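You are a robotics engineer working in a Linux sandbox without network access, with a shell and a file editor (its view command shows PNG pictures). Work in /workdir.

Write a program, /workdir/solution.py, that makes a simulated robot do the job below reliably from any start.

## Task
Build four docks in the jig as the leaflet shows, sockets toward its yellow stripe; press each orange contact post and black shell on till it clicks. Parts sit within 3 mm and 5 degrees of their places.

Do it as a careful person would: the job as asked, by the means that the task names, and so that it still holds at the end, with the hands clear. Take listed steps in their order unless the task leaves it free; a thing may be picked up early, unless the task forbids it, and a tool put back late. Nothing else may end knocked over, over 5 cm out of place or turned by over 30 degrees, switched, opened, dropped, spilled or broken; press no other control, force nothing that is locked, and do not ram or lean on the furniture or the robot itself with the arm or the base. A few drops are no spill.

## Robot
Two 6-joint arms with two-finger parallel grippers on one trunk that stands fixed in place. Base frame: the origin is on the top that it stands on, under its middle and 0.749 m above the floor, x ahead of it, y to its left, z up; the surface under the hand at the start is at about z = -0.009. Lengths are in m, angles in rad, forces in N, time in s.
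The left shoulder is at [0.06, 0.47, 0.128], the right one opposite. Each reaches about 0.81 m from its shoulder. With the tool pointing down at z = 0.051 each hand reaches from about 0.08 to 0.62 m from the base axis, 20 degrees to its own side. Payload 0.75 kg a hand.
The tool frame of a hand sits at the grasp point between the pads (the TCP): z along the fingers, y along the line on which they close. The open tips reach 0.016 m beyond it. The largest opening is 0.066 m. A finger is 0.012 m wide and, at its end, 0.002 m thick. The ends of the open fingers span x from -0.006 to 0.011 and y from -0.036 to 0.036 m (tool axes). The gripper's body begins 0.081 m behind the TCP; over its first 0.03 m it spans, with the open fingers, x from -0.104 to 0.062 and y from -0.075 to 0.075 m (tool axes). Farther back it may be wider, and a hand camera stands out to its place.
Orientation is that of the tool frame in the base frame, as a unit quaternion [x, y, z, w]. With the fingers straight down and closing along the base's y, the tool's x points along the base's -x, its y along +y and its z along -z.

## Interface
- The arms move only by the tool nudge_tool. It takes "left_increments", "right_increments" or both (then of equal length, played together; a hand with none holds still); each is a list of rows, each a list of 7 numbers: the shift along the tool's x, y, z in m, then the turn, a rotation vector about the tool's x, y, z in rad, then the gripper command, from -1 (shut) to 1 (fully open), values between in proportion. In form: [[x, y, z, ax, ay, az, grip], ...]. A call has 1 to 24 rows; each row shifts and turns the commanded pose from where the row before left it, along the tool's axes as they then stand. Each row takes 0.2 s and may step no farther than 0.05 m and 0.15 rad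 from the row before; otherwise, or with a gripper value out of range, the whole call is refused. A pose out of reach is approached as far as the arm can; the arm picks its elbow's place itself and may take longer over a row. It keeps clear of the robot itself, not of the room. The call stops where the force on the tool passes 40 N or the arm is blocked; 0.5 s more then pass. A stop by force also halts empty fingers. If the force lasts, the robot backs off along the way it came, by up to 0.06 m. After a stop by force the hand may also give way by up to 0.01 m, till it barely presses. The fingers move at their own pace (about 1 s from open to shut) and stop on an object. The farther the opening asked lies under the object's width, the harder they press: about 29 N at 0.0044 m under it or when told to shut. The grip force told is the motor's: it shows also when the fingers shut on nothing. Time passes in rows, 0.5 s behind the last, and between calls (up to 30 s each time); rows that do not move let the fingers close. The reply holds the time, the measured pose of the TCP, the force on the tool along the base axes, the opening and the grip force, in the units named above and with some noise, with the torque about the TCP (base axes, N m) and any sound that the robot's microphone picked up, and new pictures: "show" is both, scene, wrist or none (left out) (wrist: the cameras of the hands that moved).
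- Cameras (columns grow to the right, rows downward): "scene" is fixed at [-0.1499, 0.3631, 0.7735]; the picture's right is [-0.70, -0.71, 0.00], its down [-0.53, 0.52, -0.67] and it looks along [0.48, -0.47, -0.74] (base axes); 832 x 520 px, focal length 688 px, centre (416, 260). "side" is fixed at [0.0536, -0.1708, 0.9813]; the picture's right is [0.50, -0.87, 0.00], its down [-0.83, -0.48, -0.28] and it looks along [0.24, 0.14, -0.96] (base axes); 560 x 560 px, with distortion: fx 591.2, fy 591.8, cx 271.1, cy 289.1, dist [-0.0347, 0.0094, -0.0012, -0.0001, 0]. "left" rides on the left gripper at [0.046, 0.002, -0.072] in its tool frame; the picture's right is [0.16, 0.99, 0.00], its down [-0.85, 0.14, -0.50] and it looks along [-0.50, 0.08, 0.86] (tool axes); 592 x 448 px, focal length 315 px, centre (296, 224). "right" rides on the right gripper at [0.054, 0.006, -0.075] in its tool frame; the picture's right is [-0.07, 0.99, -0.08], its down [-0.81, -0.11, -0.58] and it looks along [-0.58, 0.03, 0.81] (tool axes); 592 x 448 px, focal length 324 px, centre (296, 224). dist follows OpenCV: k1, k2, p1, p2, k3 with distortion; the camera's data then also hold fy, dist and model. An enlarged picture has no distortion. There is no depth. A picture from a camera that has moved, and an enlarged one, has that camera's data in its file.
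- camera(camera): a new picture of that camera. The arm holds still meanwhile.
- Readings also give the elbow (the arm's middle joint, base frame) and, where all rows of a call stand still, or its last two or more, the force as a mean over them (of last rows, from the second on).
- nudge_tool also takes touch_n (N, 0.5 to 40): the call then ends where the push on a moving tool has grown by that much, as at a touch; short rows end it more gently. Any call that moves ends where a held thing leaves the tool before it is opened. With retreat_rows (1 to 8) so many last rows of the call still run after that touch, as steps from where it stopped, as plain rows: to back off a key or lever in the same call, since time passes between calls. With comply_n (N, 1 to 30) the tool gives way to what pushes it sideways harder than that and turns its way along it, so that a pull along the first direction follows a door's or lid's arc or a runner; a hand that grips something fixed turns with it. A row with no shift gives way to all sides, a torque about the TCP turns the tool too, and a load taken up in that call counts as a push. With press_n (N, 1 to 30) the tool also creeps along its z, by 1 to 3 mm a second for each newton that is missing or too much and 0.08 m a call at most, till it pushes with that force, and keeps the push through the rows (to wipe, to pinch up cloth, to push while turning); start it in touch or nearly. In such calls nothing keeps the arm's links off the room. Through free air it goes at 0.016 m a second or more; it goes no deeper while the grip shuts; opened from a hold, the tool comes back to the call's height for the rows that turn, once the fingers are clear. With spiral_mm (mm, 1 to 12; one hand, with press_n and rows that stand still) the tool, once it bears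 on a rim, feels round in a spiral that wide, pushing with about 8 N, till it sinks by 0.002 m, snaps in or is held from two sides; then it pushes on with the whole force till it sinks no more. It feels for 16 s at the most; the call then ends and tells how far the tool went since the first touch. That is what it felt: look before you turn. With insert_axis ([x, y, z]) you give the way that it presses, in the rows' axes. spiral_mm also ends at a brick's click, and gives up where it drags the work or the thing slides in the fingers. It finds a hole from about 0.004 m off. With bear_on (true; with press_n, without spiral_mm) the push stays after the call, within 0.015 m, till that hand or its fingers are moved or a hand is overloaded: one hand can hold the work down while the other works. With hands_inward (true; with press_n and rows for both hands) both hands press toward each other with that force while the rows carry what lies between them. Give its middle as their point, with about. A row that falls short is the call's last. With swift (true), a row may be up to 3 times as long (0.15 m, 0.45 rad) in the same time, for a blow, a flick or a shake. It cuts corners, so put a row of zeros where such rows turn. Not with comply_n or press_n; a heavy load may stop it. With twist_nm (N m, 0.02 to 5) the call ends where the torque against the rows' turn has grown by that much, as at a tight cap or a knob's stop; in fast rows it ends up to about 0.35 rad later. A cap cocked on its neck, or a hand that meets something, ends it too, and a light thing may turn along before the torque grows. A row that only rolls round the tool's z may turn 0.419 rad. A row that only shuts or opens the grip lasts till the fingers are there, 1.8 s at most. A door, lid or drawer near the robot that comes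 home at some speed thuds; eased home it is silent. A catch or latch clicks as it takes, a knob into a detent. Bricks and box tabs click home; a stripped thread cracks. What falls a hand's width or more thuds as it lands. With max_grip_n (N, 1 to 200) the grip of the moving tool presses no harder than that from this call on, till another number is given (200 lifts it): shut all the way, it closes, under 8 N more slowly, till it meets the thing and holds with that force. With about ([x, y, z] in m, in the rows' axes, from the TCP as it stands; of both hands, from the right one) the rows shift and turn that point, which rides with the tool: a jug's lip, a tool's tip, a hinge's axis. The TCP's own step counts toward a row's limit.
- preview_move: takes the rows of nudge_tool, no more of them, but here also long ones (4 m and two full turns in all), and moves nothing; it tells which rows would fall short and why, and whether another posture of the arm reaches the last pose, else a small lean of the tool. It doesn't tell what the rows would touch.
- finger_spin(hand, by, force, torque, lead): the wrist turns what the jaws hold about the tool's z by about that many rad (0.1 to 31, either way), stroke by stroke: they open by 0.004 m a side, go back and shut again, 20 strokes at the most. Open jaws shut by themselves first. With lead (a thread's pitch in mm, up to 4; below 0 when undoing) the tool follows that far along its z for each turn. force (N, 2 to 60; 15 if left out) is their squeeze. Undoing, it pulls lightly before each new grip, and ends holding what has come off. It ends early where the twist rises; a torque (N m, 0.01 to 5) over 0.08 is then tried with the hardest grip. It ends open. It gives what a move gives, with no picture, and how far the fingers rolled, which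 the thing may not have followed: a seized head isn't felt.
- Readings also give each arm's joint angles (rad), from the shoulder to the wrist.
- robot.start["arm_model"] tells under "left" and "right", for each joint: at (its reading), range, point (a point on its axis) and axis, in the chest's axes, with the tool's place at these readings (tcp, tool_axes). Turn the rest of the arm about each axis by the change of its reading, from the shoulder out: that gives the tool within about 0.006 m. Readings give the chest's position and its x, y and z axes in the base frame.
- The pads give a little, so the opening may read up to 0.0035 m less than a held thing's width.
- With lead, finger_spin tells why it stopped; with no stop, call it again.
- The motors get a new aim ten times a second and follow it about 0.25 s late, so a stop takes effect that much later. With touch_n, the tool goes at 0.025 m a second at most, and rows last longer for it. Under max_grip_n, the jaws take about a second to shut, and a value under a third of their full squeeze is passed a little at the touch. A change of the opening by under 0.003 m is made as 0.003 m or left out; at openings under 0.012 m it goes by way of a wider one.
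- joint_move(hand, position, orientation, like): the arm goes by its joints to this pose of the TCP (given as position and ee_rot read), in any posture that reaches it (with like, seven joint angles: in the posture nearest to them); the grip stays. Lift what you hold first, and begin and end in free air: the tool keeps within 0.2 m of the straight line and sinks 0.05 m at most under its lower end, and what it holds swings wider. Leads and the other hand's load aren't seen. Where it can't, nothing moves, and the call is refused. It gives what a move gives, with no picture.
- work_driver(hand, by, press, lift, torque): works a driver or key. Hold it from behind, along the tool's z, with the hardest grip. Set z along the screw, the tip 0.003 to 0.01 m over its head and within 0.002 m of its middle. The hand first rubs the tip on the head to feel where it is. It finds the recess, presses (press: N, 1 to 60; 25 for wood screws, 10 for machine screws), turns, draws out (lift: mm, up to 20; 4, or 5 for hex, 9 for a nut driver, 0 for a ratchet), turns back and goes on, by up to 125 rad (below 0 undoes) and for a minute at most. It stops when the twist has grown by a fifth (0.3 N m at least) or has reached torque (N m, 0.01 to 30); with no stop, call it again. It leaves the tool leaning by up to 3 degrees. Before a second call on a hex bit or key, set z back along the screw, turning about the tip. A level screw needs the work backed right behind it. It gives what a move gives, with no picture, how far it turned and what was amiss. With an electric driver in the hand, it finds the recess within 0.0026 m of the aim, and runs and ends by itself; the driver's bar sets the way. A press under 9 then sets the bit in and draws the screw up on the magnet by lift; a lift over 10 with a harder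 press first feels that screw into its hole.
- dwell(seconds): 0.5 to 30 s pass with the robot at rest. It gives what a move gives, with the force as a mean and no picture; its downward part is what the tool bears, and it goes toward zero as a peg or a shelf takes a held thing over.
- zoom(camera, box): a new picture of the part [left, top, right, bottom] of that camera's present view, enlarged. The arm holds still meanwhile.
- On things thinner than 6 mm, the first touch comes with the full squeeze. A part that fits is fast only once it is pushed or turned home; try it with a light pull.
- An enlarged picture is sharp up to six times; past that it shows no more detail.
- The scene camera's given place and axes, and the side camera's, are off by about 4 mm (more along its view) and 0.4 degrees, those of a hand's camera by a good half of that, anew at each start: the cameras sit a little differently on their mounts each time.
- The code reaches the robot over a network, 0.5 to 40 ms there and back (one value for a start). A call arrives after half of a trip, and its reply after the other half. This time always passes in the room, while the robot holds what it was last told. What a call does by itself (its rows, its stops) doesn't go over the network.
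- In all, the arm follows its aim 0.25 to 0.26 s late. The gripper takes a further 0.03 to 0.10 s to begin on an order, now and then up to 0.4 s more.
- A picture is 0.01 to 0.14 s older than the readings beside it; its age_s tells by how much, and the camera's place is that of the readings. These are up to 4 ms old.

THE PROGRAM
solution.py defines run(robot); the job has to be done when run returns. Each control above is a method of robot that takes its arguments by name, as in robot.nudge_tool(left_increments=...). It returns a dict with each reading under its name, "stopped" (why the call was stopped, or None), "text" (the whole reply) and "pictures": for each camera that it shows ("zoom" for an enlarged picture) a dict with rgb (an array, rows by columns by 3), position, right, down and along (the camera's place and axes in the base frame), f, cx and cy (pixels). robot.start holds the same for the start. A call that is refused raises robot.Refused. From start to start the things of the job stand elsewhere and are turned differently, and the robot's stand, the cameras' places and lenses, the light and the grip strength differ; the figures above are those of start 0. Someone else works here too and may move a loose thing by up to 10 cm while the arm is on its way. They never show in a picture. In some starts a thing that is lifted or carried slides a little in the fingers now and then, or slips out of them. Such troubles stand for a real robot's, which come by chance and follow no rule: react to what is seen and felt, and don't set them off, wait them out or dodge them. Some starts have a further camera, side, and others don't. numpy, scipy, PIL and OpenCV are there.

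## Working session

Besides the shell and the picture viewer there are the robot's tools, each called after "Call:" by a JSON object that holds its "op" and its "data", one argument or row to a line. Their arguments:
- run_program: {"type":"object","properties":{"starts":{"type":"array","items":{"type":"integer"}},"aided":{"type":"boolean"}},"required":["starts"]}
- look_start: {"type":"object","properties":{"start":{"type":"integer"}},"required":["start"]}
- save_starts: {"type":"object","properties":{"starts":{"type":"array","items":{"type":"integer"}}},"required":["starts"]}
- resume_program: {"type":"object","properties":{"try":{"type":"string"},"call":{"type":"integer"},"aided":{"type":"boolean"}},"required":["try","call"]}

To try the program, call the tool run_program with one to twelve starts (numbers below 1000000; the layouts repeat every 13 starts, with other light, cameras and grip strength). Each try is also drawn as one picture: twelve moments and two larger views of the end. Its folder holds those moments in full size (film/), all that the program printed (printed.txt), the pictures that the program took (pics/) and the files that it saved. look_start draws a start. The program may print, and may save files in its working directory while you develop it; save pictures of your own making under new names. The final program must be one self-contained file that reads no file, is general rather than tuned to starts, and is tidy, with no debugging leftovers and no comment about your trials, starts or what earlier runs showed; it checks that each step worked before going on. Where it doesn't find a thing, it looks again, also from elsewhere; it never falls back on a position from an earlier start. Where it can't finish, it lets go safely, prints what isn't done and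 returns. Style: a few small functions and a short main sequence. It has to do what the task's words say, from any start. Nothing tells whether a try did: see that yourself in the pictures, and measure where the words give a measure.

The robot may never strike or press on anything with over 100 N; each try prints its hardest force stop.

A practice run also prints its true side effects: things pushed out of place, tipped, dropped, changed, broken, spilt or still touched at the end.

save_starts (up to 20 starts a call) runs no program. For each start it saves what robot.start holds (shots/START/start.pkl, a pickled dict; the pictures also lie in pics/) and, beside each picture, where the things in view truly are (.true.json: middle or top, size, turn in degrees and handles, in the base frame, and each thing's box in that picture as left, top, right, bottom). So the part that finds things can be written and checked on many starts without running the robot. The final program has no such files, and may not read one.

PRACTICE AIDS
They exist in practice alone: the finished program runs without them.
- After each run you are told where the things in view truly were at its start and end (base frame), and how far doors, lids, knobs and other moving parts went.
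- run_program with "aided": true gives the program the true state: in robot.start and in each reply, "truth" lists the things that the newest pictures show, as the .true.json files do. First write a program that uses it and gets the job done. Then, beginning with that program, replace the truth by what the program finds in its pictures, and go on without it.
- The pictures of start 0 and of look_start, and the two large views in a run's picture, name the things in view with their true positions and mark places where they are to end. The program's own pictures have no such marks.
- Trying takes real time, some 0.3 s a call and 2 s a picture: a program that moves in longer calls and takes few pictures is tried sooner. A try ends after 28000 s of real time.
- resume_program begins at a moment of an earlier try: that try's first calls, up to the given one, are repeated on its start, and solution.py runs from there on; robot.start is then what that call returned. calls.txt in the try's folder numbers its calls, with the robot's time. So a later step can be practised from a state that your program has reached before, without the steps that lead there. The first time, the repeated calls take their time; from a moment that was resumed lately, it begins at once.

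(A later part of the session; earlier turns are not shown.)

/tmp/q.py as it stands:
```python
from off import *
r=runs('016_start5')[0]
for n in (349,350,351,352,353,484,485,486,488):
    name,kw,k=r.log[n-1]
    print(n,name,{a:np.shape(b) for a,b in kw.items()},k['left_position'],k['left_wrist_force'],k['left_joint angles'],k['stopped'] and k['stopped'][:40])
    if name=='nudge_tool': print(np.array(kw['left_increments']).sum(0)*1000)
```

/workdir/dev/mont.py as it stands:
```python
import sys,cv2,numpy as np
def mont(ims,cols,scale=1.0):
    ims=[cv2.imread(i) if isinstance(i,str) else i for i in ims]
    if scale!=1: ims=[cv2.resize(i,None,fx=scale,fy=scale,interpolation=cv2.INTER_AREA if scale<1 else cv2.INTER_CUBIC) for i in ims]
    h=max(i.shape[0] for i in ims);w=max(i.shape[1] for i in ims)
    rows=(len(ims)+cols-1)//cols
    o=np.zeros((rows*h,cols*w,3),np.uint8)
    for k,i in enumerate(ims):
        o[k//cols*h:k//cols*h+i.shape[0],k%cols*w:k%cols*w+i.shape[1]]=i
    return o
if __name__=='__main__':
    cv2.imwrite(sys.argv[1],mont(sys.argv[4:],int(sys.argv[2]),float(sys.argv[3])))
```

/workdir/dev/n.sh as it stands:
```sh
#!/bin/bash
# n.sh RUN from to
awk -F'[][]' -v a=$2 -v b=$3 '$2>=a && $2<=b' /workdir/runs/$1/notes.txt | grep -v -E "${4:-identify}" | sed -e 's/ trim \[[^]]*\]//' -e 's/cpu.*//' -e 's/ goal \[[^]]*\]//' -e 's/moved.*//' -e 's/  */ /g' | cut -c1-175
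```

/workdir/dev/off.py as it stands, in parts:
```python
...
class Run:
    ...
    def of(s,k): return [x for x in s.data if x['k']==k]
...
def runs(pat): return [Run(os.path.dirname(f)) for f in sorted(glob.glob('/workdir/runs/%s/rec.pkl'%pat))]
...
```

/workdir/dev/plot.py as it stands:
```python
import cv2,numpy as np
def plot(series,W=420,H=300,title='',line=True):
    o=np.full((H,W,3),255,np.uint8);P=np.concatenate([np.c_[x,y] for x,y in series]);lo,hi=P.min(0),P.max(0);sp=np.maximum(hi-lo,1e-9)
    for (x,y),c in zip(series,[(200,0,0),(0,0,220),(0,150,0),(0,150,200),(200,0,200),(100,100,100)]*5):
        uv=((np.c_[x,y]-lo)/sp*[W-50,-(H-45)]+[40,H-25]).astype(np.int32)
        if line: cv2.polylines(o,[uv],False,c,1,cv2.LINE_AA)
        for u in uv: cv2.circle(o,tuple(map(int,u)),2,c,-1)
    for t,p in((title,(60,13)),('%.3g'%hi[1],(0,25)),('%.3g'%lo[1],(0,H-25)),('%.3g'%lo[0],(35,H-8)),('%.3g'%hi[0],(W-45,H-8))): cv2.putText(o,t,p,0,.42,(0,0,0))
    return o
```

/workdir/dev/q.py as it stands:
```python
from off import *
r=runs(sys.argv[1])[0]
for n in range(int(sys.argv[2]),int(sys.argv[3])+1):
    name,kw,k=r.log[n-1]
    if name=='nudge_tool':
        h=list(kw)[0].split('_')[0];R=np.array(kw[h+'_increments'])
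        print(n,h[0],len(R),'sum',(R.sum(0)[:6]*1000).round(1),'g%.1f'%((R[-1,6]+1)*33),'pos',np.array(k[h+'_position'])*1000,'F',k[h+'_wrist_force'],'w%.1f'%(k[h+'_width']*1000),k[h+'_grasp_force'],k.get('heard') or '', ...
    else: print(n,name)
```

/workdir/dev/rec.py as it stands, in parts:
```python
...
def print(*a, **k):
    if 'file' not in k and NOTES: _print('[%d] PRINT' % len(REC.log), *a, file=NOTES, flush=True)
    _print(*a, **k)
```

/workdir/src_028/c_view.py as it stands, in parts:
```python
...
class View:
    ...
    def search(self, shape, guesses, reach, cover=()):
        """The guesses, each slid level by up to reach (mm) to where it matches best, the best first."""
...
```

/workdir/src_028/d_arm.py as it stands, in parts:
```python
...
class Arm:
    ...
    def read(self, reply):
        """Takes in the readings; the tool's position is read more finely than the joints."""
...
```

```bash
cp -r /workdir/src /workdir/src_029; cd /workdir/dev; for k in plate ring; do python y1.py '029*' $k; done; cd ../runs;  for f in 029_start*/notes.txt; do grep -B4 -A0 'PRINT.*\(left the tool\|not gripped\|get round\|slipped\)' $f | cut -c1-130 | sed "s/^/${f:9:3} /"; done; grep -B34 -A22 'did not click' 029_start114/notes.txt | cut -c1-190
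```

```text
49
dz -9 -1.5 35 wide 2 still wide 1 [('LEFT', -0.4), ('LEFT', -0.1)]
dz -1.5 -1 9 wide 0 still wide 0 []
dz -1 -0.5 3 wide 0 still wide 0 []
dz -0.5 0 1 wide 0 still wide 0 []
dz 0 0.5 0 wide 0 still wide 0 []
dz 0.5 1 0 wide 0 still wide 0 []
dz 1 1.5 0 wide 0 still wide 0 []
dz 1.5 9 1 wide 0 still wide 0 [(' a plate was not gripped.', -32.4)]
[ 0  0  0  0  6 39  1  0  0  1  0  1  0  0  0  0  0  0  0  0  0  0  0]
41
dz -9 -1.5 1 wide 0 still wide 0 []
dz -1.5 -1 0 wide 0 still wide 0 []
dz -1 -0.5 8 wide 0 still wide 0 []
dz -0.5 0 10 wide 0 still wide 0 []
dz 0 0.5 7 wide 0 still wide 0 []
dz 0.5 1 10 wide 0 still wide 0 [(' a ring has slipped.', -1.0)]
dz 1 1.5 4 wide 0 still wide 0 []
dz 1.5 9 1 wide 0 still wide 0 []
[ 0  0 12  4 25  0  0  0  0  0  0  0  0  0  0  0  0  0  0  0  0  0  0]
110 [1136]   held ring (-30.2 16.1 12.3 | -1.2 -0.1 89.8) 0.50 moved [0.04 -0.02 -0.47|-0.7 0.0 -0.2]
110 [1141]   held ring (-83.2 75.9 2.5 | -2.3 25.7 -2.4) 0.51 moved [1.24 -0.35 1.68|-1.4 26.2 0.6]
110 [1144]   push 0 F(-1 2 1) [0.17 0.01 -0.07|0.0 -0.0 -0.0] 
110 [1145]   grip 23.7 got 23.5 (-83.8 75.4 -8.2 | 0.2 -0.7 -2.2)
110 [1146] PRINT Setback: a ring has slipped.
111 [678]   push 0 F(-4 2 10) [0.17 0.04 0.03|0.0 0.1 -0.1] 
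111 [679]   grip 0.0 got 36.9 (-428.4 26.0 -18.0 | 0.2 0.5 31.3)
111 [680]   grip 0.0 got 36.1 (-428.4 25.9 -18.0 | 0.2 0.5 31.4)
111 [682]   held plate (-426.6 28.4 -8.4 | 0.2 0.6 -58.5) 0.92 moved [0.20 0.14 0.82|-0.1 0.3 -0.3]
111 [685] PRINT Setback: the left arm stopped: stopped in row 18 (left hand): the held thing left the tool; the commanded pose is now 
112 [331] PLAN plate 3 7.19 right (-216.7 10.3 -14.1 | 0.0 0.0 -121.3) grip (0.0 0.0 7.7 | -0.0 24.0 90.0) to (107.9 0.0 0.0 | 0.0 0.0
112 [337]   grip 50.8 got 50.7 (-201.4 2.2 18.6 | 0.1 23.3 -31.8)
112 [338]   track plate (-217.0 11.6 -14.7 | 0.2 0.4 -121.5) 0.98 moved [-0.31 1.33 -0.62|0.2 -0.4 -0.2]
112 [340]   track plate (-216.8 11.5 -14.7 | 0.1 0.4 -121.4) 0.97 moved [0.16 -0.09 0.03|0.0 0.1 0.0]
112 [341] PRINT Setback: the fingers did not get round a plate.
114 [529]   grip 36.9 got 37.0 (33.1 1.9 10.3 | -0.9 0.8 90.0)
114 [531]   push 0 F(-1 -4 -1) [-2.29 1.01 2.71|-0.0 0.1 -0.0] 
114 [532]   grip 0.0 got 3.0 (34.1 3.9 11.4 | -1.5 1.2 89.8)
114 [533]   grip 49.4 got 49.4 (30.9 5.1 11.5 | -0.7 0.7 89.9)
114 [533] PRINT Setback: a plate was not gripped.
118 [599]   push 0 F(-3 1 10) [-0.17 -0.09 0.03|-0.1 0.1 -0.1] 
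118 [600]   grip 0.0 got 35.5 (-296.9 21.7 -9.8 | 0.3 0.5 -51.0)
118 [601]   grip 0.0 got 34.8 (-296.9 21.7 -9.8 | 0.3 0.5 -51.2)
118 [603]   held plate (-295.7 22.5 -1.8 | -0.7 0.4 -141.3) 0.91 moved [0.15 0.00 0.04|0.1 0.2 -0.7]
118 [607] PRINT Setback: the left arm stopped: stopped in row 19 (left hand): the held thing left the tool; the commanded pose is now 
[1371]   grip 52.5 got 52.9 (208.9 -11.6 40.6 | 0.0 15.5 -40.1)
[1372]   track shell (196.5 -1.0 -14.6 | 0.3 0.1 50.1) 0.88 moved [-0.72 1.31 -1.04|0.1 0.3 0.2]
[1376]   track shell (196.8 -1.1 -14.7 | -0.0 0.1 49.9) 0.89 moved [0.28 -0.17 -0.08|-0.2 -0.3 -0.1]
[1380]   push 0 F(0 -1 -1) [0.00 0.00 0.00|0.0 0.0 0.0] 
[1381]   grip 0.0 got 37.0 (197.0 -1.3 1.4 | 0.5 15.6 -39.5)
[1382]   grip 0.0 got 34.3 (197.4 -1.1 1.3 | 0.6 15.6 -39.4)
[1384]   held shell (199.0 -0.3 -2.0 | 0.3 -0.2 49.9) 0.75 moved [0.61 0.70 0.68|0.6 0.2 0.3]
[1392]   miss [45.66 -1.16 55.54|0.7 -0.0 -1.0] sc 0.76 0.82 0.70 0.66 0.89 0.98 goal [0.13 0.19 0.00|0.0 0.0 0.4] trim [-0.02 -1.44 0.14|0.3 -0.2 -0.4] slid 4.4 F(-1 -0 0)
[1395]   miss [-1.04 -3.43 49.83|1.1 0.0 -0.3] sc 0.72 0.81 0.53 0.50 0.50 0.50 goal [0.13 0.19 0.00|0.0 0.0 0.4] trim [0.22 -1.44 0.68|1.2 -0.5 -0.4] slid 0.2 F(-0 1 2)
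[1397]   miss [0.57 -0.84 30.75|-0.1 0.5 -0.1] sc 0.89 0.78 0.50 0.50 0.50 0.50 goal [0.13 0.19 0.00|0.0 0.0 0.4] trim [0.39 -1.73 1.31|1.6 -0.5 -0.4] slid 3.9 F(-1 -1 1)
[1399]   miss [0.10 -0.92 27.21|0.1 0.5 -0.1] sc 0.89 0.76 0.50 0.50 0.50 0.50 goal [0.13 0.19 0.00|0.0 0.0 0.4] trim [0.00 -1.65 1.71|2.0 -0.5 -0.4] slid 0.1 F(-0 -3 1)
[1401]   miss [0.77 -1.47 5.22|0.6 0.2 0.1] sc 0.85 0.81 0.53 0.50 0.50 0.50 goal [0.13 0.19 0.00|0.0 0.0 0.4] trim [0.08 -1.34 -1.20|2.8 -0.4 -0.4] slid 0.1 F(-1 -3 0)
[1406]   miss [0.08 0.28 9.50|1.8 -1.0 -0.4] sc 0.85 0.80 0.50 0.50 0.50 0.50 goal [0.13 0.19 0.00|0.0 0.0 0.4] trim [-0.01 -1.27 -1.55|3.8 -0.8 -0.5] slid 0.1 F(0 -1 -2)
[1418]   miss [0.45 -0.36 9.74|1.0 -1.1 0.5] sc 0.84 0.80 0.50 0.50 0.50 0.50 goal [0.13 0.19 0.00|0.0 0.0 0.4] trim [-0.12 -1.50 -1.65|4.2 -0.8 -0.5] slid 0.0 F(-0 -2 -0)
[1420]   miss [0.16 0.54 9.35|0.5 -0.4 -0.0] sc 0.86 0.80 0.50 0.50 0.50 0.50 goal [0.13 0.19 0.00|0.0 0.0 0.4] trim [-0.20 -1.25 -1.52|4.5 -0.9 -0.5] slid 0.0 F(-1 -0 -0)
[1426]   miss [0.29 -0.01 9.17|0.6 -0.5 -0.1] sc 0.86 0.80 0.50 0.50 0.50 0.50 goal [0.13 0.19 0.00|0.0 0.0 0.4] trim [-0.20 -1.44 -1.50|4.7 -0.9 -0.5] slid 0.0 F(-1 -4 -0)
[1428]   miss [-1.32 2.41 2.24|0.9 0.3 0.2] sc 0.88 0.79 0.50 0.50 0.50 0.51 goal [0.13 0.19 0.00|0.0 0.0 0.4] trim [-0.10 -1.35 -1.76|5.0 -0.9 -0.4] slid 0.0 F(0 -0 15)
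[1429]   push 6 F(2 -5 14) [0.11 -1.33 -0.36|-0.7 0.2 -0.4] 
[1430]   push 9 F(7 2 17) [-0.19 -1.54 0.33|-0.7 0.4 -0.4] 
[1431]   push 12 F(10 5 17) [0.10 -0.51 -0.91|-1.1 0.6 -0.4] 
[1432]   push 15 F(11 2 20) [0.21 -0.19 -0.21|-1.1 0.6 -0.6] 
[1433]   push 18 F(14 6 25) [0.32 -0.30 -0.03|-1.1 0.7 -0.5] 
[1434]   push 21 F(15 9 22) [0.13 -0.32 -0.27|-1.2 0.6 -0.5] 
[1435]   push 0 F(-2 -7 -1) [-0.85 0.22 1.94|-0.0 0.2 0.1] 
[1436]   grip 44.5 got 44.8 (-35.7 -1.9 20.8 | -2.8 9.8 -92.5)
[1438]   grip 0.0 got 0.0 (-35.4 -1.2 58.3 | -2.5 9.8 -92.3)
[1443]   push 6 F(4 -3 10) [0.82 -1.56 -0.18|-0.6 0.1 -0.2] 
[1444]   push 9 F(7 -1 16) [-0.48 -0.40 -0.29|-0.8 0.5 -0.4] 
[1445]   push 12 F(9 1 17) [0.36 -0.87 -0.36|-1.1 0.5 -0.7] 
[1446]   push 15 F(12 3 20) [0.09 -0.59 -0.07|-1.1 0.6 -0.5] 
[1447]   push 18 F(15 7 23) [0.02 -0.24 0.02|-1.1 0.6 -0.4] 
[1448]   push 21 F(16 4 26) [0.33 -0.14 -0.12|-0.9 0.6 -0.8] 
[1449]   push 24 F(17 7 30) [0.07 -0.10 -0.04|-1.0 0.6 -0.5] 
[1450]   push 0 F(0 0 0) [0.48 1.04 0.51|0.1 0.1 -0.1] 
[1451] PRINT Setback: a shell did not click.
[1452]   grip 0.0 got 0.0 (-36.3 -2.6 56.1 | -3.1 8.4 -93.4)
[1459]   identify shell (-35.3 -1.6 5.2 | -4.4 0.5 -3.2) 0.85 ok
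[1462]   identify shell (-35.5 -2.4 5.6 | -5.4 0.7 -3.1) 0.92 ok
[1462] CHECKPOINT shell nest 1 [4, 4, 4, 4, 4]
[1462] PLAN shell 1 8.05 left (-35.5 -2.4 5.6 | -5.4 0.7 -3.1) grip (0.0 0.0 15.4 | 0.0 8.0 -90.0) to (-34.6 0.0 2.5 | 0.0 0.0 0.0) spare 14 cpu 1.0 lag [-3. 14. -6.  2. -1. -4.]
[1473]   identify shell (-35.9 -2.4 5.8 | -5.5 0.5 -3.1) 0.95 ok
[1473] PLAN shell 1 8.01 left (-35.9 -2.4 5.8 | -5.5 0.5 -3.1) grip (0.0 0.0 15.4 | 0.0 8.0 -90.0) to (-34.6 0.0 2.5 | 0.0 0.0 0.0) spare 14 cpu 1.0 lag [-3. 13. -3.  2. -3. -4.]
[1477]   grip 52.5 got 52.4 (-36.1 -3.5 61.3 | -0.6 2.2 -93.3)
[1478]   track shell (-35.4 -0.6 6.2 | -4.8 0.0 -3.2) 0.94 moved [0.58 1.85 0.38|0.6 -0.5 -0.1]
[1480]   track shell (-35.5 -0.8 6.5 | -4.9 0.0 -3.0) 0.94 moved [-0.11 -0.22 0.24|-0.1 -0.0 0.2]
[1483]   push 0 F(-1 2 0) [-0.18 -0.07 0.30|-0.0 0.1 0.1] 
[1484]   grip 0.0 got 37.0 (-36.2 1.4 22.1 | 0.0 3.3 -92.9)
[1485]   grip 0.0 got 36.2 (-36.2 1.4 22.1 | 0.0 3.3 -92.9)
[1487]   held shell (-35.4 -1.3 16.7 | -5.3 -0.2 -2.9) 0.90 moved [0.03 0.02 0.08|-0.2 -0.3 0.3]
[1490]   miss [-46.89 -0.30 56.28|0.5 0.1 -0.4] sc 0.90 0.85 0.67 0.74 0.91 0.93 goal [-0.59 -0.41 0.00|0.0 0.0 0.0] trim [-0.16 -0.52 -0.14|0.3 -0.1 -0.3] slid 0.1 F(2 -7 0)
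[1493]   miss [0.32 -0.18 48.02|0.4 0.0 -0.2] sc 0.88 0.84 0.50 0.50 0.50 0.50 goal [-0.59 -0.41 0.00|0.0 0.0 0.0] trim [-0.15 -0.32 0.29|0.3 0.2 -0.3] slid 0.1 F(-0 -1 2)
[1495]   miss [0.25 0.29 27.69|0.2 -0.3 0.4] sc 0.89 0.79 0.50 0.50 0.50 0.50 goal [-0.59 -0.41 0.00|0.0 0.0 0.0] trim [0.06 -0.24 0.29|0.4 -0.0 -0.3] slid 0.1 F(-0 -1 2)
[1497]   miss [-0.85 0.36 8.15|0.0 0.2 0.2] sc 0.88 0.80 0.50 0.50 0.50 0.50 goal [-0.59 -0.41 0.00|0.0 0.0 0.0] trim [-0.12 -0.40 -0.17|0.5 -0.2 -0.2] slid 0.0 F(-0 -0 2)
[1501]   miss [-0.25 -0.09 8.01|0.1 -0.0 0.2] sc 0.88 0.81 0.50 0.50 0.50 0.50 goal [-0.59 -0.41 0.00|0.0 0.0 0.0] trim [0.02 -0.68 -0.21|0.7 -0.3 -0.2] slid 0.0 F(-0 2 -2)
[1503]   miss [1.89 0.67 4.18|0.3 -0.6 -0.1] sc 0.89 0.80 0.50 0.50 0.50 0.50 goal [-0.59 -0.41 0.00|0.0 0.0 0.0] trim [-0.04 -0.32 -0.27|0.8 -0.2 -0.2] slid 0.0 F(0 0 8)
[1505]   miss [2.18 -0.10 10.34|0.2 -0.6 -0.1] sc 0.88 0.82 0.53 0.50 0.50 0.50 goal [-1.19 -0.74 0.00|0.0 0.0 0.0] trim [-0.04 -0.53 -0.20|1.0 -0.2 -0.3] slid 0.0 F(0 1 -3)
[1518]   miss [-0.70 -0.37 8.72|0.3 -0.2 0.0] sc 0.86 0.79 0.53 0.50 0.50 0.50 goal [-1.19 -0.74 0.00|0.0 0.0 0.0] trim [-0.26 -0.60 -0.32|1.1 -0.3 -0.2] slid 0.1 F(-1 3 -0)
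```

```bash
cd /workdir/dev; cat > y5.py <<'E'
import re,glob,sys,numpy as np,collections
np.set_printoptions(precision=2,suppress=True,linewidth=200)
D=collections.defaultdict(list)
for f in sorted(glob.glob('/workdir/runs/%s/notes.txt'%sys.argv[1])):
    for blk in open(f).read().split('CHECKPOINT')[1:]:
        T=[[float(x) for x in m.replace('|',' ').split()] for m in re.findall(r'trim \[([^\]]*)\]',blk)]
        if T:
            T=np.array(T);k=blk.split()[0];D[k].append(T)
            if abs(T[:,3:5]).max()>2.0: print(f.split('/')[-2],k,re.search(r'\[(\d+)\]',blk).group(1),len(T),T[:,3][:12],T[-1,4], 'SETBACK' if 'Setback' in blk else '')
for k,v in D.items():
    print(k,len(v),'n',np.mean([len(t) for t in v]).round(1),'first x',np.percentile([t[0,3] for t in v],[2,16,50,84,98]),'last x',np.percentile([t[-1,3] for t in v],[2,16,50,84,98]),'last y',np.percentile([t[-1,4] for t in v],[2,16,50,84,98]))
E
python y5.py '02[5689]*'
```

```text
025_start32 shell 1109 8 [0.4 0.6 0.8 1.1 1.4 1.7 2.  2.3] -0.8 
025_start34 shell 1009 11 [-0.1  0.3  0.6  1.   1.3  1.6  2.   2.1  2.3  2.5  2.6] -1.2 
029_start114 shell 1356 10 [0.3 1.2 1.6 2.  2.8 3.8 4.2 4.5 4.7 5. ] -0.9 SETBACK
029_start115 shell 1100 9 [-0.2  0.2  0.4  0.6  0.8  1.   1.8  2.4  3.3] 0.2 
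plate 143 n 5.1 first x [-0.4  -0.3   0.    0.2   0.42] last x [-0.72 -0.4   0.    0.3   0.6 ] last y [-0.4 -0.2  0.   0.2  0.4]
board 144 n 3.6 first x [-0.3  -0.1   0.    0.2   0.41] last x [-0.4 -0.2  0.1  0.3  0.5] last y [-0.41 -0.2   0.    0.2   0.5 ]
ring 146 n 3.8 first x [-0.41 -0.3  -0.2   0.    0.2 ] last x [-0.8  -0.48 -0.2  -0.    0.41] last y [-0.4 -0.1  0.1  0.3  0.5]
post 145 n 4.6 first x [-0.5 -0.3 -0.1  0.1  0.3] last x [-0.7  -0.4  -0.1   0.2   0.41] last y [-0.51 -0.2   0.    0.3   0.61]
shell 145 n 7.7 first x [-0.4  -0.2   0.    0.2   0.31] last x [-0.71 -0.4  -0.1   0.5   2.34] last y [-0.8 -0.5 -0.2  0.1  0.5]
```

```bash
cd /workdir/dev; ./n.sh 029_start114 505 545 | cut -c1-200; python q.py 029_start114 521 532; ./n.sh 029_start112 340 375 'identify\|refit' | cut -c1-170;  python q.py 029_start112 339 342; grep -B8 -A3 '^\[1136\]' ../runs/029_start110/notes.txt | cut -c1-170;  python q.py 029_start110 1133 1137
```

```text
[514] PLAN plate 3 0.76 right (35.4 -0.4 0.0 | -0.0 0.0 0.3) grip (0.0 0.0 5.8 | 0.0 0.0 90.0) to (103.7 0.0 0.0 | 0.0 0.0 0.0) spare 14 
[516] grip 49.4 got 48.9 (31.8 -0.3 35.6 | -1.1 0.6 90.3)
[517] track plate (35.5 0.1 -1.1 | -0.3 0.0 0.2) 0.91 
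[519] track plate (35.3 0.0 -0.8 | -0.4 0.1 -0.0) 0.89 
[528] push 0 F(-2 -5 -1) [-1.37 1.76 2.68|0.3 0.1 -0.1] 
[529] grip 36.9 got 37.0 (33.1 1.9 10.3 | -0.9 0.8 90.0)
[531] push 0 F(-1 -4 -1) [-2.29 1.01 2.71|-0.0 0.1 -0.0] 
[532] grip 0.0 got 3.0 (34.1 3.9 11.4 | -1.5 1.2 89.8)
[533] grip 49.4 got 49.4 (30.9 5.1 11.5 | -0.7 0.7 89.9)
[533] PRINT Setback: a plate was not gripped.
[534] grip 49.4 got 49.4 (30.9 5.0 11.4 | -0.7 0.7 90.0)
521 r 2 sum [ -1.2   2.7 -22.2 -23.6 -23.8  -3.5] g49.4 pos [255.9 -40.3  32.8] F [0.7, 1.6, -2.9] w48.9 0.0  
522 r 2 sum [ 0.7 -0.4 -0.4  8.3  7.9 -0.2] g49.4 pos [255.3 -42.1  34. ] F [-0.5, -0.4, -3.4] w48.9 0.1  
523 r 2 sum [ -0.3   0.2  -0.5 -20.5 -14.2   0.2] g49.4 pos [256.9 -38.8  37.3] F [3.4, 6.7, -0.6] w48.9 0.1  
524 r 2 sum [ 1.9 -2.7 11.7 34.5 23.7  1. ] g49.4 pos [256.5 -40.5  36.8] F [-0.3, -1.0, 0.0] w48.9 0.1  
525 r 2 sum [ 0.4 -1.2  0.1  6.   2.  -0.9] g49.4 pos [255.7 -42.3  36.6] F [-2.0, -3.5, -0.2] w48.9 0.1  
526 r 2 sum [-0.4  0.7  0.7 -4.5 -3.1 -0. ] g49.4 pos [255.9 -41.7  37.8] F [-2.5, -5.0, -1.1] w48.9 0.1  
527 r 2 sum [ 0.3 -0.3  0.8 -0.1  0.  -0.1] g49.4 pos [255.9 -41.7  37.8] F [-0.9, -4.2, 0.3] w48.9 0.0  
528 r 4 sum [-2.4  3.3 -6.6 -4.9 -3.5  0.3] g49.4 pos [257.4 -40.1  40.5] F [-1.8, -4.9, -0.7] w48.9 0.1  
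529 r 4 sum [ 0.  0. -0. -0. -0. -0.] g36.9 pos [257.  -39.5  40.7] F [-1.9, -4.0, 0.4] w37.0 0.1  
530 r 7 sum [ 2.6 -3.4 18.  24.6 17.1  1.4] g36.9 pos [257.1 -38.8  39. ] F [-1.7, -2.7, 15.3] w37.5 1.5  
531 r 4 sum [ -4.2   5.9 -19.4 -28.7 -19.9   0.5] g36.9 pos [257.8 -36.4  41.7] F [-1.2, -4.2, -0.8] w37.0 0.0  
532 r 4 sum [ 0.  0.  0. -0.  0. -0.] g0.0 pos [259.3 -40.   41.7] F [-1.8, -5.6, 1.5] w3.0 8.1  
[340] track plate (-216.8 11.5 -14.7 | 0.1 0.4 -121.4) 0.97 
[341] PRINT Setback: the fingers did not get round a plate.
[342] grip 50.8 got 50.7 (-216.7 11.5 0.1 | 0.2 24.2 -31.3)
[356] identify plate (-216.8 10.5 -15.3 | 0.4 -0.0 -121.3) 0.94 ok
[357] identify plate (-293.7 40.3 -15.6 | 0.2 0.2 -88.4) 0.93 ok
[357] CHECKPOINT plate nest 3 [4, 4, 4, 4, 4]
[357] PLAN plate 3 8.17 right (-216.5 10.2 -14.1 | 0.0 -0.0 -121.3) grip (0.0 0.0 7.7 | -0.0 24.0 90.0) to (107.9 0.0 0.0 | 0.0 0.0 0.0) spare 14 
[360] identify plate (-216.6 10.5 -15.3 | 0.4 0.2 -121.3) 0.94 ok
[360] PLAN plate 3 8.15 right (-216.3 10.2 -14.1 | 0.0 0.0 -121.3) grip (0.0 0.0 7.7 | -0.0 24.0 90.0) to (107.9 0.0 0.0 | 0.0 0.0 0.0) spare 14 
[366] grip 50.8 got 50.7 (-202.0 3.0 23.3 | 0.4 23.6 -31.1)
[367] track plate (-216.8 11.7 -14.7 | 0.3 0.3 -121.4) 0.98 
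[370] track plate (-217.1 11.5 -14.7 | 0.1 0.4 -121.4) 0.97 
339 r 8 sum [ 5.7  1.5 12.6 -5.   7.5 -3.8] g50.8 pos [282.1 159.1  54.1] F [-0.1, -4.1, 1.1] w50.7 0.1  
340 zoom
341 r 14 sum [-1.8 -1.1 19.6  1.3 -0.1 -0.1] g50.8 pos [285.8 164.9  34.5] F [-3.0, -8.7, -0.5] w50.7 0.1  
342 r 4 sum [ 0. -0.  0.  0.  0. -0.] g50.8 pos [285.8 164.9  34.5] F [-3.2, -8.8, 0.5] w50.7 0.0  
[1115]   track ring (-84.7 75.5 -12.8 | 0.1 -0.2 -2.4) 1.00 moved [-0.19 -0.24 0.02|0.0 -0.0 -0.2]
[1118]   push 0 F(0 2 -1) [-0.20 -0.13 -0.00|0.1 0.1 0.1] 
[1119]   grip 0.0 got 16.7 (-84.1 75.5 -9.1 | 0.3 -0.2 -2.4)
[1120]   grip 0.0 got 16.3 (-83.8 75.1 -9.1 | 0.3 -0.3 -2.4)
[1122]   held ring (-84.9 74.3 -2.1 | 0.2 0.3 -2.5) 0.86 moved [0.01 -0.08 0.68|0.1 0.4 -0.1]
[1127]   miss [0.49 -1.20 23.46|-0.1 -0.2 -0.4] sc 0.89 0.81 0.70 0.89 goal [-0.04 0.65 0.00|0.0 0.0 0.2] trim [-0.38 -0.49 0.13|0.0 -0.1 -0.2] slid 0.0 F(1 -1 2)
[1129]   miss [0.18 2.00 15.27|0.2 0.0 0.0] sc 0.89 0.82 0.75 0.90 goal [-0.02 0.65 0.00|0.0 0.0 0.0] trim [-0.52 -0.33 0.06|0.0 -0.1 -0.2] slid 0.1 F(-0 -0 2)
[1134]   miss [0.14 0.19 13.22|-0.5 0.4 0.5] sc 0.88 0.84 0.72 0.89 goal [0.01 0.71 0.00|0.0 0.0 0.1] trim [-0.23 -0.22 0.21|-0.0 -0.2 -0.2] slid 0.1 F(-1 5 1)
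[1136]   held ring (-30.2 16.1 12.3 | -1.2 -0.1 89.8) 0.50 moved [0.04 -0.02 -0.47|-0.7 0.0 -0.2]
[1141]   held ring (-83.2 75.9 2.5 | -2.3 25.7 -2.4) 0.51 moved [1.24 -0.35 1.68|-1.4 26.2 0.6]
[1144]   push 0 F(-1 2 1) [0.17 0.01 -0.07|0.0 -0.0 -0.0] 
[1145]   grip 23.7 got 23.5 (-83.8 75.4 -8.2 | 0.2 -0.7 -2.2)
1133 l 2 sum [  2.    0.6  10.1 -20.4  16.1  -6.4] g0.0 pos [183.3   4.2  54.1] F [-1.1, 5.0, 0.7] w16.3 28.0  
1134 zoom
1135 l 16 sum [ -0.    1.3  18.    1.5 -12.6  11.5] g0.0 pos [187.4   0.5  46.9] F [3.7, -2.9, 10.0] w15.6 26.4  
1136 zoom
1137 l 9 sum [ -6.8  -7.  -74.9  61.7 -25.2  -0.8] g0.0 pos [187.4  -1.4  90.3] F [0.6, 1.6, -3.1] w15.6 25.9  
```

```bash
cd /workdir/dev; cat > y6.py <<'E'
from off import *
np.set_printoptions(precision=1,formatter={'float':lambda x:'%5.1f'%x})
r=runs(sys.argv[1])[0]
for d in r.of('follow'):
    if int(sys.argv[2])<=d['n']<=int(sys.argv[3]): print(d['n'],d['h'][0],d['rows'],'want',(d['goal']-d['q0'])*1e3,'miss',(d['goal']-d['q'])*1e3,'lag',d['lag']*1e3,'fr',d['fr']*1e3)
E
python y6.py 029_start114 515 531; python y6.py 029_start110 1128 1135;  python y6.py 029_start112 339 341
```

```text
515 r 7 want [  9.8  40.4 118.2  -0.5 -171.5   1.6] miss [ -4.5 -30.5  33.2   1.4 -23.5  -5.4] lag [  2.5  36.6 -49.4   0.1  26.8   1.8] fr [  2.8  24.2  13.8   3.3   5.2   2.0]
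518 r 7 want [ -7.7  -5.1  56.4   6.0 -69.8  -8.1] miss [ -4.0  -4.4  30.1   2.3 -22.7  -5.1] lag [  1.2  34.2 -47.0   0.2  24.4   0.5] fr [  2.5  23.8  14.3   3.3   5.7   1.7]
520 r 11 want [ -5.2  18.5  51.2   5.9 -66.9  -5.2] miss [ -1.8 -27.5  30.5   4.7 -13.7  -1.2] lag [ -0.0  32.9 -44.6   0.9  22.0  -1.0] fr [  2.8  24.0  14.8   3.4   6.1   2.0]
521 r 1 want [  0.0 -19.4  19.4   0.0   0.0   0.0] miss [ -0.1 -17.1  19.8  -2.0 -15.8   1.0] lag [ -0.6  30.5 -42.2   2.3  19.6  -1.4] fr [  2.9  23.5  15.3   3.7   6.6   2.1]
522 r 1 want [  0.0  -9.9   7.4   0.0   0.0   0.0] miss [  0.3  -8.2   8.8   0.1 -12.3  -0.0] lag [ -0.6  28.1 -39.2   2.3  19.6  -1.4] fr [  2.9  24.0  15.9   3.7   6.6   2.1]
523 r 1 want [  0.0 -20.8  30.5   0.0 -40.0   0.0] miss [  0.2 -11.1  25.8   0.1 -18.7  -1.0] lag [ -0.6  25.7 -36.8   2.3  19.6  -1.4] fr [  2.9  24.5  16.4   3.7   6.6   2.1]
524 r 1 want [  0.0   0.0   8.8   0.0   0.0   0.0] miss [ -0.1  -0.0   7.0   2.0  -5.8   0.0] lag [ -0.6  23.3 -34.4   2.3  17.2  -1.4] fr [  2.9  25.0  16.8   3.7   7.1   2.1]
525 r 1 want [  0.0   0.0   4.8   0.0   0.0   0.0] miss [ -0.0  -0.0   4.1  -0.0  -8.5  -0.0] lag [ -0.6  23.3 -32.2   2.3  17.2  -1.4] fr [  2.9  25.0  17.3   3.7   7.1   2.1]
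526 r 1 want [  0.0   0.0   4.4   0.0  -9.3   0.0] miss [ -0.1   0.1   8.6  -0.0 -13.2   0.0] lag [ -0.6  23.3 -30.4   2.3  17.2  -1.4] fr [  2.9  25.0  17.6   3.7   7.1   2.1]
527 r 1 want [  0.0   0.0   8.7   0.0 -13.3   0.0] miss [  0.0   0.0   8.7   0.0 -13.3   0.0] lag [ -0.6  23.3 -28.0   2.3  14.8  -1.4] fr [  2.9  25.0  18.1   3.7   7.6   2.1]
530 r 5 want [ -0.0   5.3   5.4   0.0 -10.7  -0.1] miss [ -0.3   0.5   7.6  -0.1  -8.7  -0.1] lag [ -0.6  23.3 -25.0   2.3  11.8  -1.4] fr [  2.9  25.0  18.7   3.7   8.2   2.1]
1128 l 5 want [ -1.0  12.1  10.9  -4.1 -19.8   8.3] miss [  1.8  -1.8   6.6   3.2  -4.0  -1.7] lag [ -1.9  12.6  -6.4  -0.2   1.6  -0.2] fr [  2.9  18.9   6.6   3.9   3.4   2.7]
1130 l 1 want [  0.0   0.0   0.0   8.6   3.9   0.0] miss [ -0.3  -0.5  -0.1  -1.6  -4.9  -2.0] lag [ -1.4  12.1  -4.4   0.8   0.3  -0.7] fr [  2.8  18.8   7.0   3.7   3.7   2.5]
1131 l 1 want [  0.0   0.0   0.0   0.0  -5.1   0.0] miss [ -0.1  -0.2   1.4  -0.1  -5.5  -0.0] lag [ -1.4  12.1  -4.4   0.3  -1.1  -0.7] fr [  2.8  18.8   7.0   3.6   3.4   2.5]
1132 l 1 want [  0.0   0.0   0.0  -2.7  -3.6   0.0] miss [  0.1   0.1   4.2   4.3  -3.4  -4.0] lag [ -1.4  12.1  -4.4   0.3  -3.4  -0.7] fr [  2.8  18.8   7.0   3.6   3.8   2.5]
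1133 l 1 want [  0.0   4.6   0.0   4.5   0.0   0.0] miss [  0.6  -2.5   0.3  -1.2  -0.6  -0.0] lag [ -1.4  12.1  -4.4   1.6  -5.0  -0.7] fr [  2.8  18.8   7.0   3.3   4.1   2.5]
1135 l 14 want [  2.9  10.0  36.4  -6.6 -56.9  -3.2] miss [  4.3   9.2  13.2   6.1   1.3   2.8] lag [ -1.4  11.3  -4.4   1.2  -5.0  -0.7] fr [  2.8  18.6   7.0   3.3   4.1   2.5]
339 r 6 want [ -3.6  64.5 -98.5  -3.0  26.2 -14.9] miss [  3.1  16.9  -8.4  -3.0   5.1   4.1] lag [ -0.4  10.9  -3.4   1.6  -6.9   0.0] fr [  2.7  18.5   7.8   2.6   4.1   3.8]
341 r 12 want [ -1.9  85.4 -83.6  -0.8   9.6  -3.0] miss [  0.7  14.5  -9.0  -1.0   2.2   1.0] lag [  0.5  13.3  -5.8   0.1  -5.4   1.3] fr [  2.5  18.9   8.2   2.9   4.4   3.6]
```

```bash
cd /workdir/dev; python y6.py 029_start114 440 514 | cut -c1-140; ./n.sh 029_start114 440 514 'identify' | cut -c1-190; cat > y7.py <<'E'
from off import *
for r in runs(sys.argv[1]):
    F=r.of('follow');L=np.array([d['lag'] for d in F])*1e3-[0,18,-4,0,0,0];i=abs(L).max(1).argmax()
    if abs(L).max()>20: print(r.name,F[i]['n'],F[i]['h'],L[i].round(),'q',F[i]['q'])
E
python y7.py '02[5689]*'
```

```text
440 r 1 want [  0.0   0.0  -5.9   1.8   0.0   0.0] miss [  0.1   3.0  -1.4  -2.2  -3.4  -0.0] lag [  0.7  36.1 -42.5   0.5  26.5   0.9] fr [
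441 r 1 want [  0.0   2.4   0.0  -2.0  -4.5   0.0] miss [  0.6   1.4 -16.4  -1.8   6.0   0.0] lag [  0.7  36.1 -43.0  -0.1  26.5   0.9] fr [
442 r 1 want [  0.0   0.0 -13.8   0.0   4.4   0.0] miss [ -0.2  -1.9  -2.1  -0.1  -9.9   0.0] lag [  0.7  36.5 -43.0  -1.2  28.3   0.9] fr [
443 r 1 want [  0.0   0.0  -5.9   0.0  -7.4   0.0] miss [  0.6   0.3  -5.2   0.2   7.3   2.0] lag [  0.7  36.5 -43.6  -1.2  25.9   0.9] fr [
445 r 1 want [  0.0  19.4 -40.0   1.1  30.2   0.0] miss [ -0.3  -3.5  -0.9   0.0  -3.8  -0.0] lag [  0.7  36.5 -45.8  -1.2  28.1   0.9] fr [
446 r 1 want [  0.0  -5.0   0.0   0.0  -3.1   0.0] miss [  0.4  -0.8   2.2   0.1  -3.7   0.0] lag [  0.7  35.4 -46.0  -1.2  27.0   0.9] fr [
447 r 1 want [  0.0   0.0   0.0   0.0  -2.1   0.0] miss [ -0.2   0.2  -1.4   0.9   1.8  -0.0] lag [  0.7  35.2 -46.0  -1.2  25.3   0.9] fr [
449 r 10 want [  4.1  15.7   5.5  -9.0 -11.8   4.2] miss [ -0.0  12.6  -6.3   2.0   1.3   2.2] lag [  0.7  35.2 -46.0  -1.2  25.8   0.9] fr 
451 r 4 want [  1.3  21.4 -61.0  -0.9  46.5   6.2] miss [  0.8   6.9 -22.5   1.9  10.9   6.2] lag [  0.7  35.2 -46.0  -1.2  25.8   0.9] fr [
453 r 1 want [  0.0  -5.0   0.0   6.0   0.0   0.0] miss [  0.3  17.3 -33.3  -0.9  12.1  -0.0] lag [  1.6  37.3 -48.4  -0.7  28.2   3.4] fr [
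454 r 1 want [  0.0   0.0   0.0   0.0 -10.9   0.0] miss [ -0.2   2.3 -17.3   1.9   5.2  -0.0] lag [  1.6  39.7 -48.4  -0.9  28.2   3.4] fr [
455 r 1 want [  0.0   0.0 -10.6   0.0   0.0   0.0] miss [  0.3  -0.7  -2.1   4.1   1.9   0.0] lag [  1.6  39.7 -48.4  -0.9  29.8   3.4] fr [
456 r 1 want [  0.0  -1.7   0.0   5.8   0.0   0.0] miss [ -0.4   1.4 -13.5   5.6   5.0  -0.0] lag [  1.6  39.7 -49.1  -0.9  29.8   3.4] fr [
457 r 1 want [  0.0  -5.9   0.0   4.7  -3.6   0.0] miss [  0.1  -3.9  -0.4  -4.3  -4.2   0.0] lag [  1.6  40.1 -49.1   1.4  29.8   3.4] fr [
458 r 1 want [  0.0   0.0  -7.1  -4.1   0.0   0.0] miss [ -0.0   0.5  -2.0  -1.1  -0.2   0.0] lag [  1.6  38.9 -49.1   0.1  27.9   3.4] fr [
460 r 10 want [ -2.7  30.2 -24.1   6.2   7.9   0.4] miss [  1.3  12.4 -14.1  -3.8   4.8   0.4] lag [  1.6  38.9 -49.7  -0.3  27.9   3.4] fr 
467 r 19 want [  0.5  58.2 -260.4   1.3 201.9  10.0] miss [  1.0  25.8 -63.0   1.5  27.1  -1.0] lag [  1.6  38.9 -49.7  -0.3  27.9   3.4] fr
472 r 111 want [-1082.3 -1514.8 1744.8 -45.9 -260.0 2214.0] miss [  6.9 -15.6  53.1   4.5 -34.6   3.0] lag [  1.6  41.3 -52.1  -0.0  30.3   
475 l 34 want [608.4 284.6  41.6 -40.8 -332.7 736.4] miss [  1.9 -12.3   6.5  -4.3  -2.9   6.4] lag [ -0.7  15.4 -10.4   1.2   0.9  -1.6] fr
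478 l 13 want [ 26.0 123.3 120.2  -4.1 -252.9 189.2] miss [ -2.9  -8.1   3.0   3.5  -2.9  -5.8] lag [ -0.2  13.0  -8.5   0.1   0.0   0.3] fr
481 l 8 want [ -9.0  33.6  28.1   8.5 -69.9 -14.3] miss [ -3.1  -3.7   2.7   3.4  -1.9  -5.3] lag [ -1.1  10.6  -7.6   0.7  -0.8  -1.4] fr [
483 l 8 want [ -2.8  38.7  23.3   5.3 -64.5  -6.6] miss [  3.0  -1.7  -0.4  -3.3   0.3   3.4] lag [ -2.0   9.5  -6.7   1.7  -1.4  -3.0] fr [
486 l 5 want [  0.1  10.7   4.8   0.2 -15.5  -0.1] miss [ -1.2   4.5   3.2   1.5  -6.6  -2.1] lag [ -1.1   9.0  -6.9   0.7  -1.3  -2.0] fr [
490 l 6 want [  0.0 -31.2 -15.1  -0.5  46.3   0.8] miss [  1.5  -3.7   3.7   0.3   2.4   2.8] lag [ -1.1   9.0  -6.9   0.7  -1.3  -2.0] fr [
492 l 4 want [  0.0 -45.8 -27.5  -0.7  73.4   1.1] miss [  2.9  -0.7   5.0  -3.2  -5.6   6.1] lag [ -1.1   7.9  -5.7   0.8  -0.6  -1.6] fr [
496 l 56 want [418.6 866.1 -1364.6  -9.3 495.7 271.4] miss [  1.1  -1.6   2.9   0.6   1.2  -2.6] lag [ -1.0   7.7  -4.2  -0.2  -2.3   0.3] f
497 l 2 want [  1.1   2.2  13.1   0.6 -12.9  -2.7] miss [  0.9   2.1  -7.1  -0.5   9.0   2.3] lag [ -0.7   7.2  -3.4  -0.2  -1.9  -0.5] fr [
499 l 1 want [  0.0   5.5   0.0   0.0   0.0   0.0] miss [  0.3   5.2   0.2   1.1   0.4   0.0] lag [  0.2   8.4  -5.5  -0.3   0.5   0.2] fr [
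500 l 1 want [  0.0   5.4   0.0   0.0   0.0   0.0] miss [  0.0   3.1   0.4   0.0  -2.5  -0.0] lag [  0.2  10.6  -5.5  -0.3   0.5   0.2] fr [
501 l 12 want [  0.7  14.5  16.2   2.1 -28.6   0.5] miss [ -0.0   7.2  -0.7   2.6   1.7  -0.5] lag [  0.2  11.5  -5.5  -0.3   0.5   0.2] fr 
504 l 15 want [  0.1 -23.0 -67.9  -0.0  90.9   0.2] miss [  0.3  -1.2  -5.5  -0.6   1.9   0.2] lag [  0.2  11.5  -5.5  -0.3   0.5   0.2] fr 
508 l 78 want [-1032.8 -1284.4 1237.7  -2.1  52.4 -1171.5] miss [ -4.7   5.1   0.3   1.6   1.3  -6.5] lag [  0.2  11.1  -7.1  -0.3   1.0   0
512 r 57 want [947.1 855.7 -711.4 -16.5 -182.2 772.8] miss [ -3.9 -33.9  54.3  -0.5 -33.1  -7.2] lag [  3.7  39.0 -51.8   0.1  29.2   4.0] f
[444] miss [-0.37 0.71 7.93|0.1 1.2 0.0] sc 0.84 0.87 0.52 0.50 0.50 0.50 slid 0.0 F(2 9 1)
[448] miss [0.07 0.29 8.91|-0.2 0.7 0.1] sc 0.85 0.87 0.52 0.50 0.50 0.50 slid 0.0 F(1 3 2)
[450] miss [0.14 0.42 3.49|0.1 0.4 0.2] sc 0.87 0.87 0.50 0.50 0.50 0.50 slid 0.0 F(3 8 15)
[452] miss [1.25 0.92 6.59|-0.1 -0.3 0.2] sc 0.86 0.87 0.52 0.50 0.50 0.50 slid 0.0 F(-3 -10 -0)
[459] miss [0.12 -0.27 8.40|0.7 0.6 0.1] sc 0.83 0.84 0.58 0.50 0.50 0.50 slid 0.2 F(-1 -4 -1)
[461] miss [0.53 -0.11 1.16|0.4 0.8 -0.2] sc 0.83 0.88 0.53 0.50 0.50 0.56 slid 0.2 F(-2 -9 2)
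[462] push 6 F(4 15 16) [0.38 0.35 -0.66|0.2 0.1 0.2] 
[463] push 9 F(-2 1 14) [0.05 -0.10 -0.01|0.0 0.1 -0.0] 
[464] push 12 F(5 19 21) [-0.12 0.25 -0.13|0.4 0.4 -0.0] snap
[465] push 0 F(3 12 4) [0.14 0.11 -0.11|0.2 0.1 0.1] 
[466] grip 44.5 got 44.0 (-100.1 -2.6 18.7 | 0.3 -3.5 -89.4)
[467] CHECKPOINT plate nest 3 [4, 4, 4, 4, 4]
[467] PLAN plate 3 5.95 left (-280.7 48.3 -13.5 | -0.0 -0.0 9.2) grip (0.0 0.0 5.8 | 0.0 0.0 90.0) to (34.6 0.0 0.0 | 0.0 0.0 0.0) spare 14 
[477] PLAN plate 3 5.95 left (-280.6 48.2 -13.5 | -0.0 0.0 9.1) grip (0.0 0.0 5.8 | 0.0 0.0 90.0) to (34.6 0.0 0.0 | 0.0 0.0 0.0) spare 14 
[479] grip 49.4 got 48.9 (-280.6 47.1 24.8 | 0.5 0.0 99.2)
[480] track plate (-280.7 48.3 -14.5 | -0.2 -0.1 9.2) 0.95 
[482] track plate (-280.5 48.2 -14.2 | -0.2 -0.1 9.2) 0.95 
[484] push 0 F(0 -2 -1) [0.55 -0.14 -0.04|-0.1 -0.2 -0.1] 
[485] grip 36.9 got 37.0 (-280.7 48.7 -8.2 | -0.1 0.4 99.2)
[487] push 0 F(2 -2 3) [0.06 0.04 0.09|-0.0 -0.1 -0.2] 
[488] grip 0.0 got 35.1 (-280.2 48.8 -10.2 | -0.3 0.5 98.9)
[489] grip 0.0 got 34.3 (-280.2 48.9 -10.2 | -0.2 0.4 99.0)
[491] held plate (-279.0 49.6 -2.1 | -0.1 -0.2 8.9) 0.91 
[498] held plate (34.8 0.4 11.1 | 0.1 -0.3 -0.0) 0.90 
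[502] push 0 F(-2 5 -1) [-0.21 -0.65 0.57|-0.2 0.1 0.0] 
[503] grip 41.4 got 41.3 (35.1 1.9 5.1 | -0.3 -0.0 89.9)
[504] CHECKPOINT plate nest 3 [4, 4, 4, 4, 4]
[504] PLAN plate 3 0.73 right (35.2 0.0 1.4 | 0.0 -0.3 0.0) grip (0.0 0.0 5.8 | 0.0 0.0 90.0) to (103.7 0.0 0.0 | 0.0 0.0 0.0) spare 14 
[514] PLAN plate 3 0.76 right (35.4 -0.4 0.0 | -0.0 0.0 0.3) grip (0.0 0.0 5.8 | 0.0 0.0 90.0) to (103.7 0.0 0.0 | 0.0 0.0 0.0) spare 14 
025/35 378 right [ -2.  10. -22.   1.  12.   5.] q [ 1.44  0.13  2.1  -0.46  0.92 -1.35]
026/26 1126 right [ -2. -21.  21.   2.  -9.   0.] q [ 1.18  0.75  0.76 -0.02  1.66  1.06]
026/45 408 right [ -1.   8. -26.   1.  14.   2.] q [ 1.23  0.93  0.8   0.12  0.95 -0.31]
026/48 978 right [ 13. -22.   9.  10.   3.  -3.] q [0.72 0.19 1.96 0.51 1.54 0.6 ]
028/103 1110 right [  5. -18.  25.   5. -20.  -1.] q [1.17 0.42 1.27 0.04 1.46 1.02]
028/104 1347 right [  2.  11. -25.  -2.   7.   2.] q [ 1.16  0.57  1.05 -0.02  1.54  1.04]
029/114 472 right [  2.  23. -48.  -0.  30.   3.] q [ 0.19 -0.48  2.06 -0.02  1.54  0.17]
```

```bash
cd /workdir/dev; cat > y8.py <<'E'
from off import *
r=runs(sys.argv[1])[0];h=sys.argv[4]
o=[]
for d in r.of('follow'):
    if int(sys.argv[2])<=d['n']<=int(sys.argv[3]) and d['h']==h: o.append('%d/%d:%s'%(d['n'],d['rows'],','.join('%.0f'%x for x in ((d['goal']-d['q']+d['lag'])*1e3)[[1,2,4]])))
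print(' '.join(o));print('jumps',[i+1 for i,l in enumerate(r.log) if l[0]=='joint_move' and l[1]['hand']==h])
E
python y8.py 029_start114 100 440 right; python y8.py 026_start45 200 410 right;
```

```text
105/29:15,-9,2 110/17:16,-6,-2 115/25:19,-5,-6 154/35:3,-6,3 158/35:-2,-3,-2 263/50:13,-3,-5 267/8:12,-6,2 270/8:12,-5,-7 271/1:12,-6,-0 273/10:15,-7,-4 274/1:14,-6,1 275/1:13,-5,-5 276/1:13,-5,-5 277/1:13,-6,-3 281/6:12,-6,0 283/4:11,-5,-1 286/47:14,3,-8 287/3:19,-26,8 289/5:8,1,-8 291/1:14,-20,8 292/1:16,-14,3 294/1:19,-30,11 295/1:13,-6,1 297/1:18,-23,5 298/1:13,-7,-4 299/1:14,-20,10 300/1:14,-9,4 301/1:14,-23,10 302/1:6,-3,-1 303/1:18,-16,7 304/1:18,-9,2 305/1:19,-17,10 307/1:17,-5,-3 308/1:17,-8,7 309/1:17,-1,-6 310/1:14,-3,-3 311/1:16,-11,4 312/1:16,-8,-1 313/1:16,-9,-0 314/1:16,-22,11 315/1:17,-13,7 316/1:18,-7,-6 317/1:16,-11,6 318/1:17,-11,1 320/1:17,-3,-6 321/1:17,-9,-3 322/1:18,-30,15 323/1:17,-8,-1 324/1:18,-9,-2 325/1:18,-11,7 326/1:17,-13,3 327/1:13,-2,-4 329/11:24,-19,9 336/15:22,-18,6 340/73:21,-10,-1 343/8:5,-11,-3 346/7:4,-9,-3 347/1:17,-11,-3 349/14:5,-9,-1 350/1:17,-10,-1 351/1:9,-10,4 352/1:16,-10,-1 356/6:14,-7,-1 358/7:13,-6,-2 362/93:24,-21,7 364/12:29,-31,12 365/2:27,-35,17 367/9:49,-73,37 369/1:30,-70,39 370/1:40,-61,31 371/1:35,-71,39 372/1:28,-60,30 373/1:28,-44,21 374/1:26,-39,19 375/1:29,-49,27 376/1:28,-50,29 377/1:28,-53,32 378/1:28,-56,31 379/1:28,-54,28 380/1:28,-41,21 381/1:27,-44,22 382/1:28,-29,16 384/1:33,-43,29 385/1:27,-36,17 386/1:24,-34,17 387/1:25,-38,20 388/1:26,-51,33 389/1:42,-61,28 390/1:40,-48,23 391/1:38,-50,24 392/1:36,-45,28 393/1:35,-73,32 394/1:33,-39,14 395/1:37,-57,33 396/1:32,-45,22 397/1:34,-48,22 399/1:31,-37,14 400/1:34,-71,39 401/1:38,-52,23 402/1:44,-67,36 403/1:48,-69,33 404/1:37,-39,17 405/1:31,-52,19 406/1:36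,-43,22 408/9:46,-79,38 410/1:38,-35,21 411/1:46,-73,36 412/1:36,-46,28 413/1:41,-60,37 414/1:34,-47,26 415/1:39,-41,25 417/11:51,-45,14 419/4:50,-75,38 421/1:34,-47,25 422/1:39,-36,22 423/1:43,-67,37 424/1:34,-58,41 425/1:37,-46,17 426/1:47,-68,43 427/1:42,-39,23 428/1:43,-67,44 429/1:36,-47,26 430/1:43,-31,15 431/1:31,-42,25 432/1:36,-51,29 433/1:37,-40,23 434/1:38,-68,45 436/1:37,-44,21 437/1:37,-43,20 438/1:37,-56,32 439/1:33,-41,23 440/1:39,-44,23
jumps [2, 116, 159, 473, 536, 831, 937, 1153, 1454, 1467]
341/32:-4,-4,-1 345/36:1,-9,2 348/8:15,-10,2 349/1:-0,-8,2 350/1:4,-9,6 351/1:4,-8,3 353/13:-3,-6,2 356/6:15,-11,6 358/8:13,-9,6 364/122:25,-24,10 365/5:10,-16,7 367/13:26,-22,10 368/3:29,-35,20 370/11:22,-22,9 372/1:23,-19,10 373/1:20,-20,9 375/8:16,-19,10 377/1:15,-14,5 379/10:21,-16,4 387/20:19,-23,12 390/61:33,-40,23 394/34:29,-21,13 395/6:29,-25,9 398/9:32,-32,15 399/1:30,-27,13 401/9:36,-37,14 402/1:28,-33,18 403/1:28,-33,16 404/1:26,-28,13 405/1:26,-29,16 406/1:24,-28,11 407/1:26,-33,14 408/1:26,-23,12 409/1:30,-32,12
jumps [2, 124, 173, 659, 885, 982, 1213]
```

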